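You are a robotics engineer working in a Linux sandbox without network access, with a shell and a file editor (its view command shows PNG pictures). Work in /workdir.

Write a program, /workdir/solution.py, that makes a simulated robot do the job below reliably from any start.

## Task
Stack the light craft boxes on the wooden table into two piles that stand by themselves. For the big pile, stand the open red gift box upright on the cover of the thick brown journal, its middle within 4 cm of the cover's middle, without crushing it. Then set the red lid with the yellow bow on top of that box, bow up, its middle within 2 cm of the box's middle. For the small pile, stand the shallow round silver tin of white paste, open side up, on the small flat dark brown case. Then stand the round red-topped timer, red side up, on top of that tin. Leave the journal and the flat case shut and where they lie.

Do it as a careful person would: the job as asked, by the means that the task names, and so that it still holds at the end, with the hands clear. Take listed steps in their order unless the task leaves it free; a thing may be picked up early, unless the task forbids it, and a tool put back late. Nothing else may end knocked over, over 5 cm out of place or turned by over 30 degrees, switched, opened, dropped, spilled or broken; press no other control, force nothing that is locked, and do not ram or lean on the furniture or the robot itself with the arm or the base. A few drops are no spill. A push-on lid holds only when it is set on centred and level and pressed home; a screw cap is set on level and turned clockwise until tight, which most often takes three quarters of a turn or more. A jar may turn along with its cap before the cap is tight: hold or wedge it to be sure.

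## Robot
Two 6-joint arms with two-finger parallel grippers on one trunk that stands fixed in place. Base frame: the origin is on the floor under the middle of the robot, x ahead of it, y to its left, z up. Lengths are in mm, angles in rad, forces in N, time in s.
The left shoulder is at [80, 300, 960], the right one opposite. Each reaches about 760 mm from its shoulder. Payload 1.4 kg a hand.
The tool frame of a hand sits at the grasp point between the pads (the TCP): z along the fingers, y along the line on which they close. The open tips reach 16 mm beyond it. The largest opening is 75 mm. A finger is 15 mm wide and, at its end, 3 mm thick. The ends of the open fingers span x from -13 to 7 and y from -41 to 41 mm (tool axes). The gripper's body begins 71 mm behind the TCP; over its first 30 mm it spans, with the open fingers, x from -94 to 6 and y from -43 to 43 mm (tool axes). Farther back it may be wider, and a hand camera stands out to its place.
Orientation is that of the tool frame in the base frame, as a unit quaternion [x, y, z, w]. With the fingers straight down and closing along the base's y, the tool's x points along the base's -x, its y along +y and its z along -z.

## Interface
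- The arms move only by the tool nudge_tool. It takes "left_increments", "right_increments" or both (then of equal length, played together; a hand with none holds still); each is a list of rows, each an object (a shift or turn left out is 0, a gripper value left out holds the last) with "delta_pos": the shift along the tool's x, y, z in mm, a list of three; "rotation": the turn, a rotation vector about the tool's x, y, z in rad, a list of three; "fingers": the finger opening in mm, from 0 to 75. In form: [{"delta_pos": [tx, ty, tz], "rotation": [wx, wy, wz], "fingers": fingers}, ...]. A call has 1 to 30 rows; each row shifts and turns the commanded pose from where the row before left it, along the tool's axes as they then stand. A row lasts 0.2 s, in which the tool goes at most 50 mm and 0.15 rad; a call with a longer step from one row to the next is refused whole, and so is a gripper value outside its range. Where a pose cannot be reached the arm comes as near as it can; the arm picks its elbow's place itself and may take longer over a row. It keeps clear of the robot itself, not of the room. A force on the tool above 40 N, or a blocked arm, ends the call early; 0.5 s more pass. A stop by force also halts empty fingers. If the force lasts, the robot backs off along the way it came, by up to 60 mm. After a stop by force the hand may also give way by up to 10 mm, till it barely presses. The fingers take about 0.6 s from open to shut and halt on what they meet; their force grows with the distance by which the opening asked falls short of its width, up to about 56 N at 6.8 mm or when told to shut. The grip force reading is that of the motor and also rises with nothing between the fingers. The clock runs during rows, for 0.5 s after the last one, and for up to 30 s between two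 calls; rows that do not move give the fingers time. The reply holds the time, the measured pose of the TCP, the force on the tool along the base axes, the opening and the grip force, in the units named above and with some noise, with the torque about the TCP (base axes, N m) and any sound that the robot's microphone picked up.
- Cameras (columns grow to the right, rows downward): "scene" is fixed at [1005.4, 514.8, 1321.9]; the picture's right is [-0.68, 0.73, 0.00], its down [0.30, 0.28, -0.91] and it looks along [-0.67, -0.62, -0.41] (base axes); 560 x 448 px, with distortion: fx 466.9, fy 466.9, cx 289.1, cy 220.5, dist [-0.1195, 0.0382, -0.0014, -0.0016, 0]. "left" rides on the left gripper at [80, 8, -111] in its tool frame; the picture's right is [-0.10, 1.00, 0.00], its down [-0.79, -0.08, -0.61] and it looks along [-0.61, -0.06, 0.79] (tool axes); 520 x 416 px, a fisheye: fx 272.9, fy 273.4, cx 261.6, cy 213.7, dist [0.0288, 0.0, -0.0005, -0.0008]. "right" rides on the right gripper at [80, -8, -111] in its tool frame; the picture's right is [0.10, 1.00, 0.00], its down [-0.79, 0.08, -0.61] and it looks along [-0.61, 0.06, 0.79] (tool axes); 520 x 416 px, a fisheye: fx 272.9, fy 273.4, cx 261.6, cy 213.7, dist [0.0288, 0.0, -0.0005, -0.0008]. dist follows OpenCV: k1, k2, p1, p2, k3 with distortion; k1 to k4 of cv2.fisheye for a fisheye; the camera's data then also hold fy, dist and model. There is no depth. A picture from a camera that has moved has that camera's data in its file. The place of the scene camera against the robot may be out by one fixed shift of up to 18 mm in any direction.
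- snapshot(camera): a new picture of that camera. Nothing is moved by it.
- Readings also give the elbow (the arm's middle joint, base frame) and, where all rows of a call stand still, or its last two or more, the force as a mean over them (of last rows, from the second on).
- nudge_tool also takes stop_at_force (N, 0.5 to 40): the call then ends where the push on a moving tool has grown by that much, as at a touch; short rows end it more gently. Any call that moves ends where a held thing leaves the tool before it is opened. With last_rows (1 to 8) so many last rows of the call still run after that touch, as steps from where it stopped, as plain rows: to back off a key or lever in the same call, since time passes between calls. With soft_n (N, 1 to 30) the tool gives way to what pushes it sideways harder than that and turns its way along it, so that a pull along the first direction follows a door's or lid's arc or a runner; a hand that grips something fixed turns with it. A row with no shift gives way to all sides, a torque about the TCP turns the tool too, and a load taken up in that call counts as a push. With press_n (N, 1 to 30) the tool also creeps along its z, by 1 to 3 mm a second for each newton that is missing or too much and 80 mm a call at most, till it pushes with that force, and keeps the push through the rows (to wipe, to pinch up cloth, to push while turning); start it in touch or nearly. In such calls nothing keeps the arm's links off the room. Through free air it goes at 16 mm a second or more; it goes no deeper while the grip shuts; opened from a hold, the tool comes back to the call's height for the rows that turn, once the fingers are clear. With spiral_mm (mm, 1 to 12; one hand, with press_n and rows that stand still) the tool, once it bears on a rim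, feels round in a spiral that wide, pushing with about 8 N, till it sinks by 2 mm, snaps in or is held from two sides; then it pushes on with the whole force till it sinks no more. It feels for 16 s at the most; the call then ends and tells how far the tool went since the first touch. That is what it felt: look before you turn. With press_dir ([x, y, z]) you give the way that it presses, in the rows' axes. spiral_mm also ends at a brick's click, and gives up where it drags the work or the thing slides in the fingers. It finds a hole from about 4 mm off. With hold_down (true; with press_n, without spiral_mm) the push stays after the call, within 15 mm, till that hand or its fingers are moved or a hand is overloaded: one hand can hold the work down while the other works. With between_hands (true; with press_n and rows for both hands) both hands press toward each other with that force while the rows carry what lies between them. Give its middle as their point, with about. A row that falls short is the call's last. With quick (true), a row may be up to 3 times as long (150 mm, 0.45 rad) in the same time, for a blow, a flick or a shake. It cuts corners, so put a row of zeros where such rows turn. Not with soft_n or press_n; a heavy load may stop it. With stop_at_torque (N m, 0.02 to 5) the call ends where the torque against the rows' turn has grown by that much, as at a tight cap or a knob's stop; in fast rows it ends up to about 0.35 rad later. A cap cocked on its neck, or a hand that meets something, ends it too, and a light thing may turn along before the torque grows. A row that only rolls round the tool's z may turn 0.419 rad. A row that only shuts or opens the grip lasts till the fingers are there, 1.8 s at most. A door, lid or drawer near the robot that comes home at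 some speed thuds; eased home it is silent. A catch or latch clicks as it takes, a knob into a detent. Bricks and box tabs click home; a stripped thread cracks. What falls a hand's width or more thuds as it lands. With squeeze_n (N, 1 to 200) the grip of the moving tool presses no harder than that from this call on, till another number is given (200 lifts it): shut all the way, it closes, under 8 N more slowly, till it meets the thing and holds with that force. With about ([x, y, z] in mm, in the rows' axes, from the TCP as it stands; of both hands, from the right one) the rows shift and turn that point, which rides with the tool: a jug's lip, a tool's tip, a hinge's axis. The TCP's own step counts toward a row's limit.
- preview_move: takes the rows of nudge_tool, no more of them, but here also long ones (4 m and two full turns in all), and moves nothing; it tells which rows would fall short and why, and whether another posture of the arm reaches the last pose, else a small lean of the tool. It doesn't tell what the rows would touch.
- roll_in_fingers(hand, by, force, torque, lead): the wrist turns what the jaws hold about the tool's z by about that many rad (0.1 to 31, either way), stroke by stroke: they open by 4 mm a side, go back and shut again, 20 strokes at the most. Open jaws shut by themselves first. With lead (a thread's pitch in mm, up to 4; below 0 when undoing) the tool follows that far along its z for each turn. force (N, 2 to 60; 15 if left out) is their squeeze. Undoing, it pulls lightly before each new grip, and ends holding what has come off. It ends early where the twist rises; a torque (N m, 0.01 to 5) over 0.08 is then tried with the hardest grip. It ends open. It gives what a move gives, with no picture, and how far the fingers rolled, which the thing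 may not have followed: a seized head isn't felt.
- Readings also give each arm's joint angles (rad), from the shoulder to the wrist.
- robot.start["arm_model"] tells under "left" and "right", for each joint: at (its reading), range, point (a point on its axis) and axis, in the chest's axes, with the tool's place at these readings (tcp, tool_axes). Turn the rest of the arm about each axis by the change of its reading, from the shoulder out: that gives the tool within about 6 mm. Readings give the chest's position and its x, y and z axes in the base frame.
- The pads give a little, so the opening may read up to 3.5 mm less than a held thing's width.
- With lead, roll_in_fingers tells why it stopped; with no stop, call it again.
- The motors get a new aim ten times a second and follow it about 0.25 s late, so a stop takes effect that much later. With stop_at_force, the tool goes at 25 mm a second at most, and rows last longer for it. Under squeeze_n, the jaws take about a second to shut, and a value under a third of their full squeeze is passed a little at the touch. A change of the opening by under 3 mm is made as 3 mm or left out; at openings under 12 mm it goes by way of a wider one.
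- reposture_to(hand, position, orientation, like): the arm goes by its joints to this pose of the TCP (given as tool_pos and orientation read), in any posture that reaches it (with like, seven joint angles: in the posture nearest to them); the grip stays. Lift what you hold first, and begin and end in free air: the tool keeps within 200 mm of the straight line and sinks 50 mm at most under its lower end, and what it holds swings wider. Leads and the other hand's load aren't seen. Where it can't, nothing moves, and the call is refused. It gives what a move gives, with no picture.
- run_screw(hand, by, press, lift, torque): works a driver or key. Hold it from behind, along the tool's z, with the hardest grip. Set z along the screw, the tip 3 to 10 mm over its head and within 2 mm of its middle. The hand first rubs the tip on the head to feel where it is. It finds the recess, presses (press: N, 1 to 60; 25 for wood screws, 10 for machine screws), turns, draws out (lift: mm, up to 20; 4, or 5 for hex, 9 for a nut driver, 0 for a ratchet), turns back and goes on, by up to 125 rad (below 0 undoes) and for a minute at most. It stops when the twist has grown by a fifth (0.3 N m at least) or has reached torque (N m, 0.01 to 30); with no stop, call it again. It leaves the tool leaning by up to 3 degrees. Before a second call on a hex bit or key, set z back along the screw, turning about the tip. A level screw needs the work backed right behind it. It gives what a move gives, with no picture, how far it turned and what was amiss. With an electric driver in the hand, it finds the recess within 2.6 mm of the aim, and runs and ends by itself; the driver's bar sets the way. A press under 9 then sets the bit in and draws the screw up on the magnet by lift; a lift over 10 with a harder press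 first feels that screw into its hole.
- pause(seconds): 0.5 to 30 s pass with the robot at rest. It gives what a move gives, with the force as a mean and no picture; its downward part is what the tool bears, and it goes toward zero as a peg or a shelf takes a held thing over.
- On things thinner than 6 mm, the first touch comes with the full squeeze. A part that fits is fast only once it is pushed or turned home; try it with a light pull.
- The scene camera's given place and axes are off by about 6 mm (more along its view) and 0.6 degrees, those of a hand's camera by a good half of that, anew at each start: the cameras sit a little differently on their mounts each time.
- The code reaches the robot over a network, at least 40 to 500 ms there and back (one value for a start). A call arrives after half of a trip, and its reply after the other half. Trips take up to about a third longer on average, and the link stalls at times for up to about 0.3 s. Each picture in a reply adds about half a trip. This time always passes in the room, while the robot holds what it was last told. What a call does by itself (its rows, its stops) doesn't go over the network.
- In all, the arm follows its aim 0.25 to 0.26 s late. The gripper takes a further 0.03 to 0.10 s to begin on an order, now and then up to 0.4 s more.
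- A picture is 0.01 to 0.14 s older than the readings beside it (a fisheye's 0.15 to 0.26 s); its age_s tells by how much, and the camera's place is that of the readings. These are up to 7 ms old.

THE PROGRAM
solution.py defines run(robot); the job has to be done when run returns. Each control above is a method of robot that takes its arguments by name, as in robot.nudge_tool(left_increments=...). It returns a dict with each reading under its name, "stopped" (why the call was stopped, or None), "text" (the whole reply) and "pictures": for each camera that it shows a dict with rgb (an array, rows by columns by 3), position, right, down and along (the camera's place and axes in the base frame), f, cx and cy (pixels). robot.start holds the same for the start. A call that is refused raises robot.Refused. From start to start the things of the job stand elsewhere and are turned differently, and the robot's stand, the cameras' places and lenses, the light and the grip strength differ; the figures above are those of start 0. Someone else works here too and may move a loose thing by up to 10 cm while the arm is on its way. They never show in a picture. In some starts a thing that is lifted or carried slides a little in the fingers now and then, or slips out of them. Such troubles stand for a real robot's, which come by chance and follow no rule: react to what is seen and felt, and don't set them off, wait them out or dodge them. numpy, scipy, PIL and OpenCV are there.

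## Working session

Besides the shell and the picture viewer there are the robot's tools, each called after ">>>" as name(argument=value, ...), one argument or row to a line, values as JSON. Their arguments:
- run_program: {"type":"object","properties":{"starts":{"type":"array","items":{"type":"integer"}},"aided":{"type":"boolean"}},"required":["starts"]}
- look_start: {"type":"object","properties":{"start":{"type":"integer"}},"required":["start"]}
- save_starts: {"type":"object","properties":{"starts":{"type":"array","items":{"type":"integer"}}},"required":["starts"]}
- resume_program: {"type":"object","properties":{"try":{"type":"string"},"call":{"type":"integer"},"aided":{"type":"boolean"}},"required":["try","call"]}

Start 0 reads:
t: 0.0
left_tool_pos: [305.3, 299.8, 1032.6]
left_orientation: [0.006, 1.0, 0.003, -0.001]
left_ft_force: [0.5, -0.3, -0.9]
left_ft_torque: [0.0, -0.02, 0.04]
left_grip_width: 75.0
left_grasp_force: 0.1
left_joint angles: [0.005, 0.086, 0.0, 1.527, 1.531, 1.576, -0.005]
left_elbow: [103.0, 300.1, 1222.9]
right_tool_pos: [230.9, -486.1, 1032.2]
right_orientation: [0.001, 1.0, -0.006, 0.0]
right_ft_force: [-0.2, -0.4, 0.0]
right_ft_torque: [-0.04, 0.01, -0.04]
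right_grip_width: 75.0
right_grasp_force: 0.1
right_joint angles: [-0.707, 0.058, 0.0, 1.559, 1.517, 1.58, -0.707]
right_elbow: [87.0, -322.9, 1223.9]
chest position: [-0.1, -0.1, 959.8]
chest axes: [[1.0, -0.0002, 0.0], [0.0002, 1.0, 0.0], [0.0, 0.0, 1.0]]
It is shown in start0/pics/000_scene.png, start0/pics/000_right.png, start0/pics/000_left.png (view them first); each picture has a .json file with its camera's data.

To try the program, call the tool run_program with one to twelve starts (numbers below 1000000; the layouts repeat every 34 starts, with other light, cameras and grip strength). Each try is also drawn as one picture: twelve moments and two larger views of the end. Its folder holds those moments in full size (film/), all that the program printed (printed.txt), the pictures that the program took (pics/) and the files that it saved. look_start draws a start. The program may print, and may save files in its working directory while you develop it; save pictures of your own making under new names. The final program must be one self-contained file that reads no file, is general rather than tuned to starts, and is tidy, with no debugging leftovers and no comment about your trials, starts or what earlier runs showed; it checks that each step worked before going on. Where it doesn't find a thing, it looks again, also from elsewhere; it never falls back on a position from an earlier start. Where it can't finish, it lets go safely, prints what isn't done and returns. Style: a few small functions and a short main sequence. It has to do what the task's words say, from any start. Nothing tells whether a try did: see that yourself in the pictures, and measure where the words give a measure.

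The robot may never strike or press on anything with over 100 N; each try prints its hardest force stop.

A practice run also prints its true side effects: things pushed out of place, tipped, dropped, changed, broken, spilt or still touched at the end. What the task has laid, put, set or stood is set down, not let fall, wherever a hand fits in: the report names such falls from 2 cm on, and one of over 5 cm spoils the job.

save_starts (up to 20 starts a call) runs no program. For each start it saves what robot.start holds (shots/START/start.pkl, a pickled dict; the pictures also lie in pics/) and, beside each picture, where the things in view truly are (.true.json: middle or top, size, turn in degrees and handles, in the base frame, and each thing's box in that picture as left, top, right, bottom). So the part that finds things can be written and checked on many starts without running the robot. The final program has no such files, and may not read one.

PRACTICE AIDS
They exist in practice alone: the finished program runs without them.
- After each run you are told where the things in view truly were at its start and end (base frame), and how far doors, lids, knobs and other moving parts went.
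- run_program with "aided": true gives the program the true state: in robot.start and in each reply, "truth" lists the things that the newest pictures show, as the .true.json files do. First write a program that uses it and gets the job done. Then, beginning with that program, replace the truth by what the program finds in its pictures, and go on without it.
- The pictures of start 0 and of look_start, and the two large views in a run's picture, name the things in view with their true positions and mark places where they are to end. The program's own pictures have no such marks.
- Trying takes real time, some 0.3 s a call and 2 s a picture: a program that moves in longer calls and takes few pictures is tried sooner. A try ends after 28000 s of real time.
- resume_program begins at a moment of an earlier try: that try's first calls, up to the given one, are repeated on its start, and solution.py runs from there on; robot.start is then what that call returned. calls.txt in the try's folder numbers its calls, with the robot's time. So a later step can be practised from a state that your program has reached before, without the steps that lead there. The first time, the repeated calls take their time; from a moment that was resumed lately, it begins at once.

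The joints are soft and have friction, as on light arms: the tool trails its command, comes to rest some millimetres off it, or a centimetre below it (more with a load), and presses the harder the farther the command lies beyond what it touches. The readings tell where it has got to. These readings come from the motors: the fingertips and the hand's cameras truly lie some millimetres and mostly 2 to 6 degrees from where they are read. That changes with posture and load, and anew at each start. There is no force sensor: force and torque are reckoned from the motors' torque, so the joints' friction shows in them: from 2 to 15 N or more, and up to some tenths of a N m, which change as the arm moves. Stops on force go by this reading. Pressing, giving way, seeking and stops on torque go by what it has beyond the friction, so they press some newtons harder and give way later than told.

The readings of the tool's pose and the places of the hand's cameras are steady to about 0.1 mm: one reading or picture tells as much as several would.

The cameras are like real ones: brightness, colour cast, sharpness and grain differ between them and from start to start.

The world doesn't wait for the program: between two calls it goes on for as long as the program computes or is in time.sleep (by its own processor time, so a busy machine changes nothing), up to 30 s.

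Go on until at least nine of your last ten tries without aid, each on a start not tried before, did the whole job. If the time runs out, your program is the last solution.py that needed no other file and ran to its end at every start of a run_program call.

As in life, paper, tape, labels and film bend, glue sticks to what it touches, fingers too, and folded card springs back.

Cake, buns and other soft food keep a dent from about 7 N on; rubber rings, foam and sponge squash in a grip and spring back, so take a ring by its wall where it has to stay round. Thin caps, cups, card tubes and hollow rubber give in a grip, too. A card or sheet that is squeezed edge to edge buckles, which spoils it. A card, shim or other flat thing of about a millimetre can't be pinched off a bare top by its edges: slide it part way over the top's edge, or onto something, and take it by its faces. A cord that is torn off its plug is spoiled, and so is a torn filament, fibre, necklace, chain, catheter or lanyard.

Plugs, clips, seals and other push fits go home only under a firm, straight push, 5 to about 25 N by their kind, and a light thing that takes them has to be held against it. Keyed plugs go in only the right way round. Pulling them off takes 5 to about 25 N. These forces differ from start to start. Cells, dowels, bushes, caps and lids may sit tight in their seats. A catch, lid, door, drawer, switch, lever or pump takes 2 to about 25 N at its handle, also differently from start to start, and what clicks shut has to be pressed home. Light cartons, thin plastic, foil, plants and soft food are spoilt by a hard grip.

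```bash
cd /workdir; ls -laR . | head -50; for f in start0/pics/*.json; do echo $f; cat $f; echo; done; nproc; free -g; python3 -V; pip list 2>/dev/null
```

```text
.:
total 16
drwxr-xr-x  4 agent agent 4096 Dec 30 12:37 .
drwxr-xr-x 22 root  root  4096 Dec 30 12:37 ..
drwxr-xr-x  2 agent agent 4096 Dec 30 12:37 pics
drwxr-xr-x  3 agent agent 4096 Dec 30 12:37 start0

./pics:
total 8
drwxr-xr-x 2 agent agent 4096 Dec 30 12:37 .
drwxr-xr-x 4 agent agent 4096 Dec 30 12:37 ..

./start0:
total 12
drwxr-xr-x 3 agent agent 4096 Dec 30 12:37 .
drwxr-xr-x 4 agent agent 4096 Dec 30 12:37 ..
drwxr-xr-x 2 agent agent 4096 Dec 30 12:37 pics

./start0/pics:
total 988
drwxr-xr-x 2 agent agent   4096 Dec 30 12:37 .
drwxr-xr-x 3 agent agent   4096 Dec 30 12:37 ..
-rw-r--r-- 1 agent agent    267 Jan  1  1970 000_left.json
-rw-r--r-- 1 agent agent 343410 Jan  1  1970 000_left.png
-rw-r--r-- 1 agent agent    271 Jan  1  1970 000_right.json
-rw-r--r-- 1 agent agent 315971 Jan  1  1970 000_right.png
-rw-r--r-- 1 agent agent    271 Jan  1  1970 000_scene.json
-rw-r--r-- 1 agent agent 325365 Jan  1  1970 000_scene.png
start0/pics/000_left.json
{"position": [224.8, 309.4, 1142.6], "right": [0.1095, 0.994, 0.0055], "down": [0.7864, -0.09, 0.6112], "along": [0.608, -0.0626, -0.7915], "f": 272.9, "cx": 261.6, "cy": 213.7, "fy": 273.4, "dist": [0.0288, 0.0, -0.0005, -0.0008], "model": "fisheye", "age_s": 0.171}
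start0/pics/000_right.json
{"position": [149.9, -491.8, 1143.0], "right": [-0.0956, 0.9953, -0.0127], "down": [0.7867, 0.0834, 0.6117], "along": [0.6099, 0.0485, -0.791], "f": 272.9, "cx": 261.6, "cy": 213.7, "fy": 273.4, "dist": [0.0288, 0.0, -0.0005, -0.0008], "model": "fisheye", "age_s": 0.224}
start0/pics/000_scene.json
{"position": [1005.4, 514.8, 1321.9], "right": [-0.6834, 0.73, 0.0], "down": [0.299, 0.28, -0.9122], "along": [-0.666, -0.6234, -0.4096], "f": 466.9, "cx": 289.1, "cy": 220.5, "fy": 466.9, "dist": [-0.1195, 0.0382, -0.0014, -0.0016, 0], "model": "radial", "age_s": 0.067}
2
               total        used        free      shared  buff/cache   available
Mem:               3           0           3           0           0           3
Swap:              0           0           0
Python 3.13.15
```

View /workdir/start0/pics/000_scene.png

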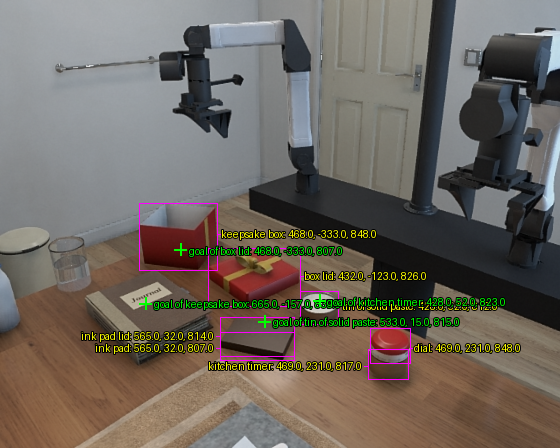

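View /workdir/start0/pics/000_right.png

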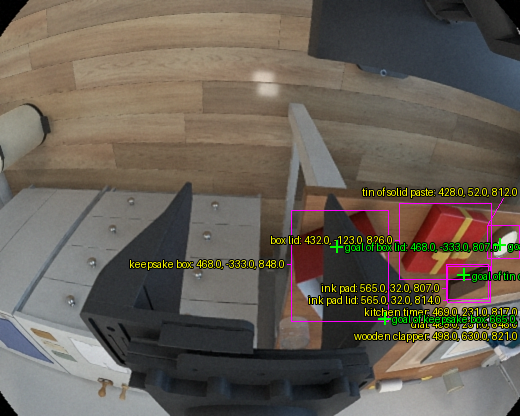

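View /workdir/start0/pics/000_left.png

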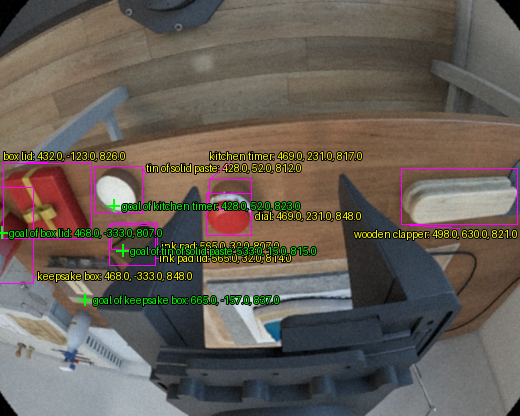

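>>> save_starts(
  starts=[0,1,2,3,4,5,6,7,8,9,10,11,12,13,14,15,16,17,18,19],
)

```text
shots/0: start.pkl, pics/000_scene.true.json, pics/000_right.true.json, pics/000_left.true.json
shots/1: start.pkl, pics/000_scene.true.json, pics/000_right.true.json, pics/000_left.true.json
shots/2: start.pkl, pics/000_scene.true.json, pics/000_right.true.json, pics/000_left.true.json
shots/3: start.pkl, pics/000_scene.true.json, pics/000_right.true.json, pics/000_left.true.json
shots/4: start.pkl, pics/000_scene.true.json, pics/000_right.true.json, pics/000_left.true.json
shots/5: start.pkl, pics/000_scene.true.json, pics/000_right.true.json, pics/000_left.true.json
shots/6: start.pkl, pics/000_scene.true.json, pics/000_right.true.json, pics/000_left.true.json
shots/7: start.pkl, pics/000_scene.true.json, pics/000_right.true.json, pics/000_left.true.json
shots/8: start.pkl, pics/000_scene.true.json, pics/000_right.true.json, pics/000_left.true.json
shots/9: start.pkl, pics/000_scene.true.json, pics/000_right.true.json, pics/000_left.true.json
shots/10: start.pkl, pics/000_scene.true.json, pics/000_right.true.json, pics/000_left.true.json
shots/11: start.pkl, pics/000_scene.true.json, pics/000_right.true.json, pics/000_left.true.json
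shots/12: start.pkl, pics/000_scene.true.json, pics/000_right.true.json, pics/000_left.true.json
shots/13: start.pkl, pics/000_scene.true.json, pics/000_right.true.json, pics/000_left.true.json
shots/14: start.pkl, pics/000_scene.true.json, pics/000_right.true.json, pics/000_left.true.json
shots/15: start.pkl, pics/000_scene.true.json, pics/000_right.true.json, pics/000_left.true.json
shots/16: start.pkl, pics/000_scene.true.json, pics/000_right.true.json, pics/000_left.true.json
shots/17: start.pkl, pics/000_scene.true.json, pics/000_right.true.json, pics/000_left.true.json
shots/18: start.pkl, pics/000_scene.true.json, pics/000_right.true.json, pics/000_left.true.json
shots/19: start.pkl, pics/000_scene.true.json, pics/000_right.true.json, pics/000_left.true.json
```

```bash
cd /workdir; ls -R shots/0; cat shots/0/pics/000_scene.true.json; echo; cat shots/0/pics/000_left.true.json; echo; python3 -c "
import pickle
d=pickle.load(open('shots/0/start.pkl','rb'))
for k,v in d.items():
    if k=='pictures':
        for c,p in v.items(): print(c,{a:(b if a!='rgb' else b.shape) for a,b in p.items()})
    else: print(k,':',v)
"; python3 -c "
import numpy, scipy, cv2, PIL; print(numpy.__version__, scipy.__version__, cv2.__version__, PIL.__version__)
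import pkgutil; print([m.name for m in pkgutil.iter_modules() if 'site' in str(m.module_finder)])"; which gcc g++ cc
```

```text
shots/0:
pics
start.pkl

shots/0/pics:
000_left.json
000_left.png
000_left.true.json
000_right.json
000_right.png
000_right.true.json
000_scene.json
000_scene.png
000_scene.true.json
{"time_s": 0.0, "things": [{"name": "keepsake box", "centre": [468.0, -333.0, 848.0], "size": [131.0, 131.0, 97.0], "yaw": 32.0, "tilt": 0, "foot_top_z": [800.0, 897.0], "box": [139, 203, 217, 270]}, {"name": "junk journal cover", "top": [665.0, -157.0, 837.0], "size": [140.0, 190.0], "yaw": 178.0}, {"name": "box lid", "centre": [432.0, -123.0, 826.0], "size": [139.0, 139.0, 52.0], "yaw": -96.0, "tilt": 0, "foot_top_z": [800.0, 852.0], "box": [208, 248, 300, 306]}, {"name": "tin of solid paste", "centre": [428.0, 52.0, 812.0], "size": [72.0, 72.0, 24.0], "yaw": -35.0, "tilt": 0, "foot_top_z": [800.0, 824.0], "box": [300, 291, 338, 324]}, {"name": "ink pad", "centre": [565.0, 32.0, 807.0], "size": [110.0, 72.0, 14.0], "yaw": 117.0, "tilt": 0, "foot_top_z": [800.0, 814.0], "box": [220, 332, 294, 360]}, {"name": "kitchen timer", "centre": [469.0, 231.0, 817.0], "size": [62.0, 62.0, 34.0], "yaw": -61.0, "tilt": 0, "foot_top_z": [800.0, 834.0], "box": [368, 349, 408, 379]}, {"name": "dial", "centre": [469.0, 231.0, 848.0], "moves": "turns", "axis": [0.0, 0.0, -1.0], "pivot": [469.0, 231.0, 839.0], "now": 0.0, "shut_open": [0.0, 355.0], "box": [370, 328, 410, 363]}, {"name": "ink pad lid", "centre": [565.0, 32.0, 814.0], "handles": [[597.0, 48.0, 812.0]], "moves": "turns", "axis": [0.46, -0.89, 0.0], "pivot": [533.0, 15.0, 808.0], "now": -0.0, "shut_open": [0.0, 180.0], "box": [220, 317, 294, 356]}, {"name": "wooden clapper", "centre": [498.0, 630.0, 821.0], "size": [240.0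, 64.0, 42.0], "yaw": -90.0, "tilt": 0, "foot_top_z": [800.0, 842.0]}]}
{"time_s": 0.0, "things": [{"name": "keepsake box", "centre": [468.0, -333.0, 848.0], "size": [131.0, 131.0, 97.0], "yaw": 32.0, "tilt": 0, "foot_top_z": [800.0, 897.0], "box": [-41, 187, 33, 283]}, {"name": "junk journal cover", "top": [665.0, -157.0, 837.0], "size": [140.0, 190.0], "yaw": 178.0}, {"name": "box lid", "centre": [432.0, -123.0, 826.0], "size": [139.0, 139.0, 52.0], "yaw": -96.0, "tilt": 0, "foot_top_z": [800.0, 852.0], "box": [3, 163, 91, 238]}, {"name": "tin of solid paste", "centre": [428.0, 52.0, 812.0], "size": [72.0, 72.0, 24.0], "yaw": -35.0, "tilt": 0, "foot_top_z": [800.0, 824.0], "box": [94, 166, 142, 213]}, {"name": "ink pad", "centre": [565.0, 32.0, 807.0], "size": [110.0, 72.0, 14.0], "yaw": 117.0, "tilt": 0, "foot_top_z": [800.0, 814.0], "box": [111, 223, 157, 249]}, {"name": "kitchen timer", "centre": [469.0, 231.0, 817.0], "size": [62.0, 62.0, 34.0], "yaw": -61.0, "tilt": 0, "foot_top_z": [800.0, 834.0], "box": [209, 179, 251, 209]}, {"name": "dial", "centre": [469.0, 231.0, 848.0], "moves": "turns", "axis": [0.0, 0.0, -1.0], "pivot": [469.0, 231.0, 839.0], "now": 0.0, "shut_open": [0.0, 355.0], "box": [206, 193, 251, 235]}, {"name": "ink pad lid", "centre": [565.0, 32.0, 814.0], "handles": [[597.0, 48.0, 812.0]], "moves": "turns", "axis": [0.46, -0.89, 0.0], "pivot": [533.0, 15.0, 808.0], "now": -0.0, "shut_open": [0.0, 180.0], "box": [109, 225, 155, 265]}, {"name": "wooden clapper", "centre": [498.0, 630.0, 821.0], "size": [240.0, 64.0, 42.0], "yaw": -90.0, "tilt": 0, "foot_top_z": [800.0, 842.0], "box": [401, 168, 517, 224]}]}
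stopped : None
text : t: 0.0
left_tool_pos: [305.3, 299.8, 1032.6]
left_orientation: [0.006, 1.0, 0.003, -0.001]
left_ft_force: [0.5, -0.3, -0.9]
left_ft_torque: [0.0, -0.02, 0.04]
left_grip_width: 75.0
left_grasp_force: 0.1
left_joint angles: [0.005, 0.086, 0.0, 1.527, 1.531, 1.576, -0.005]
left_elbow: [103.0, 300.1, 1222.9]
right_tool_pos: [230.9, -486.1, 1032.2]
right_orientation: [0.001, 1.0, -0.006, 0.0]
right_ft_force: [-0.2, -0.4, 0.0]
right_ft_torque: [-0.04, 0.01, -0.04]
right_grip_width: 75.0
right_grasp_force: 0.1
right_joint angles: [-0.707, 0.058, 0.0, 1.559, 1.517, 1.58, -0.707]
right_elbow: [87.0, -322.9, 1223.9]
chest position: [-0.1, -0.1, 959.8]
chest axes: [[1.0, -0.0002, 0.0], [0.0002, 1.0, 0.0], [0.0, 0.0, 1.0]]
t : 0.0
left_tool_pos : [305.3, 299.8, 1032.6]
left_orientation : [0.006, 1.0, 0.003, -0.001]
left_ft_force : [0.5, -0.3, -0.9]
left_ft_torque : [0.0, -0.02, 0.04]
left_grip_width : 75.0
left_grasp_force : 0.1
left_joint angles : [0.005, 0.086, 0.0, 1.527, 1.531, 1.576, -0.005]
left_elbow : [103.0, 300.1, 1222.9]
right_tool_pos : [230.9, -486.1, 1032.2]
right_orientation : [0.001, 1.0, -0.006, 0.0]
right_ft_force : [-0.2, -0.4, 0.0]
right_ft_torque : [-0.04, 0.01, -0.04]
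right_grip_width : 75.0
right_grasp_force : 0.1
right_joint angles : [-0.707, 0.058, 0.0, 1.559, 1.517, 1.58, -0.707]
right_elbow : [87.0, -322.9, 1223.9]
chest position : [-0.1, -0.1, 959.8]
chest axes : [[1.0, -0.0002, 0.0], [0.0002, 1.0, 0.0], [0.0, 0.0, 1.0]]
scene {'position': array([1005.4,  514.8, 1321.9]), 'right': array([-0.6834,  0.73  ,  0.    ]), 'down': array([ 0.299 ,  0.28  , -0.9122]), 'along': array([-0.666 , -0.6234, -0.4096]), 'f': 466.9, 'cx': 289.1, 'cy': 220.5, 'fy': 466.9, 'dist': array([-0.1195,  0.0382, -0.0014, -0.0016,  0.    ]), 'model': 'radial', 'age_s': 0.067, 'rgb': (448, 560, 3)}
right {'position': array([ 149.9, -491.8, 1143. ]), 'right': array([-0.0956,  0.9953, -0.0127]), 'down': array([0.7867, 0.0834, 0.6117]), 'along': array([ 0.6099,  0.0485, -0.791 ]), 'f': 272.9, 'cx': 261.6, 'cy': 213.7, 'fy': 273.4, 'dist': array([ 0.0288,  0.    , -0.0005, -0.0008]), 'model': 'fisheye', 'age_s': 0.224, 'rgb': (416, 520, 3)}
left {'position': array([ 224.8,  309.4, 1142.6]), 'right': array([0.1095, 0.994 , 0.0055]), 'down': array([ 0.7864, -0.09  ,  0.6112]), 'along': array([ 0.608 , -0.0626, -0.7915]), 'f': 272.9, 'cx': 261.6, 'cy': 213.7, 'fy': 273.4, 'dist': array([ 0.0288,  0.    , -0.0005, -0.0008]), 'model': 'fisheye', 'age_s': 0.171, 'rgb': (416, 520, 3)}
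arm_model : {'left': {'at': [0.00541, 0.08517, 0.0, 1.52769, 1.52996, 1.57656, -0.00611], 'range': [[-2.58309, 3.01942], [-1.53589, 2.05949], [0.0, 0.0], [0.03491, 3.05433], [-1.53589, 1.53589], [0.03491, 3.10669], [-2.05949, 2.05949]], 'point': [[60.0, 300.0, -40.9], [80.0, 299.9, 0.0], [80.0, 299.9, 0.0], [102.5, 299.7, 263.0], [349.8, 298.4, 312.7], [389.2, 298.2, 238.6], [349.6, 298.6, 203.4]], 'axis': [[0.0, 0.0, -1.0], [0.0054, 1.0, 0.0], [0.0, 0.0, 0.0], [0.0054, 1.0, 0.0], [0.0054, 1.0, 0.0], [1.0, -0.0054, -0.0012], [0.0012, -0.0058, 1.0]], 'slides': [False, False, False, False, False, False, False], 'tcp': [305.5, 299.9, 72.5], 'tool_axes': [[-0.9999, 0.0115, 0.0013], [0.0115, 0.9999, 0.0058], [-0.0012, 0.0058, -1.0]]}, 'right': {'at': [-0.70738, 0.0569, 0.0, 1.55928, 1.51721, 1.57987, -0.70616], 'range': [[-2.58309, 3.01942], [-1.53589, 2.05949], [0.0, 0.0], [0.03491, 3.05433], [-1.53589, 1.53589], [0.03491, 3.10669], [-2.05949, 2.05949]], 'point': [[60.0, -300.0, -40.9], [75.2, -313.0, 0.0], [75.2, -313.0, 0.0], [86.6, -322.7, 263.6], [274.7, -483.5, 312.4], [305.2, -509.6, 238.7], [275.2, -484.4, 203.1]], 'axis': [[0.0, 0.0, 1.0], [0.6499, 0.7601, 0.0], [0.0, 0.0, 0.0], [0.6499, 0.7601, 0.0], [0.6499, 0.7601, 0.0], [-0.76, 0.6498, -0.0082], [0.0003, -0.0122, -0.9999]], 'slides': [False, False, False, False, False, False, False], 'tcp': [231.2, -485.9, 72.1], 'tool_axes': [[-1.0, 0.0012, -0.0003], [0.0012, 0.9999, -0.0122], [0.0003, -0.0122, -0.9999]]}}
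2.3.5 1.16.1 4.12.0 12.3.0
['OpenGL', 'PIL', 'absl', 'etils', 'fsspec', 'glfw', 'importlib_resources', 'mujoco', 'numpy', 'scipy', 'typing_extensions', 'zipp']which: no gcc in (/usr/local/sbin:/usr/local/bin:/usr/sbin:/usr/bin:/sbin:/bin)
which: no g++ in (/usr/local/sbin:/usr/local/bin:/usr/sbin:/usr/bin:/sbin:/bin)
which: no cc in (/usr/local/sbin:/usr/local/bin:/usr/sbin:/usr/bin:/sbin:/bin)
```

>>> save_starts(
  starts=[20,21,22,23,24,25,26,27,28,29,30,31,32,33,34,35,36,37,38,39],
)

```text
shots/20: start.pkl, pics/000_scene.true.json, pics/000_right.true.json, pics/000_left.true.json
shots/21: start.pkl, pics/000_scene.true.json, pics/000_right.true.json, pics/000_left.true.json
shots/22: start.pkl, pics/000_scene.true.json, pics/000_right.true.json, pics/000_left.true.json
shots/23: start.pkl, pics/000_scene.true.json, pics/000_right.true.json, pics/000_left.true.json
shots/24: start.pkl, pics/000_scene.true.json, pics/000_right.true.json, pics/000_left.true.json
shots/25: start.pkl, pics/000_scene.true.json, pics/000_right.true.json, pics/000_left.true.json
shots/26: start.pkl, pics/000_scene.true.json, pics/000_right.true.json, pics/000_left.true.json
shots/27: start.pkl, pics/000_scene.true.json, pics/000_right.true.json, pics/000_left.true.json
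shots/28: start.pkl, pics/000_scene.true.json, pics/000_right.true.json, pics/000_left.true.json
shots/29: start.pkl, pics/000_scene.true.json, pics/000_right.true.json, pics/000_left.true.json
shots/30: start.pkl, pics/000_scene.true.json, pics/000_right.true.json, pics/000_left.true.json
shots/31: start.pkl, pics/000_scene.true.json, pics/000_right.true.json, pics/000_left.true.json
shots/32: start.pkl, pics/000_scene.true.json, pics/000_right.true.json, pics/000_left.true.json
shots/33: start.pkl, pics/000_scene.true.json, pics/000_right.true.json, pics/000_left.true.json
shots/34: start.pkl, pics/000_scene.true.json, pics/000_right.true.json, pics/000_left.true.json
shots/35: start.pkl, pics/000_scene.true.json, pics/000_right.true.json, pics/000_left.true.json
shots/36: start.pkl, pics/000_scene.true.json, pics/000_right.true.json, pics/000_left.true.json
shots/37: start.pkl, pics/000_scene.true.json, pics/000_right.true.json, pics/000_left.true.json
shots/38: start.pkl, pics/000_scene.true.json, pics/000_right.true.json, pics/000_left.true.json
shots/39: start.pkl, pics/000_scene.true.json, pics/000_right.true.json, pics/000_left.true.json
```

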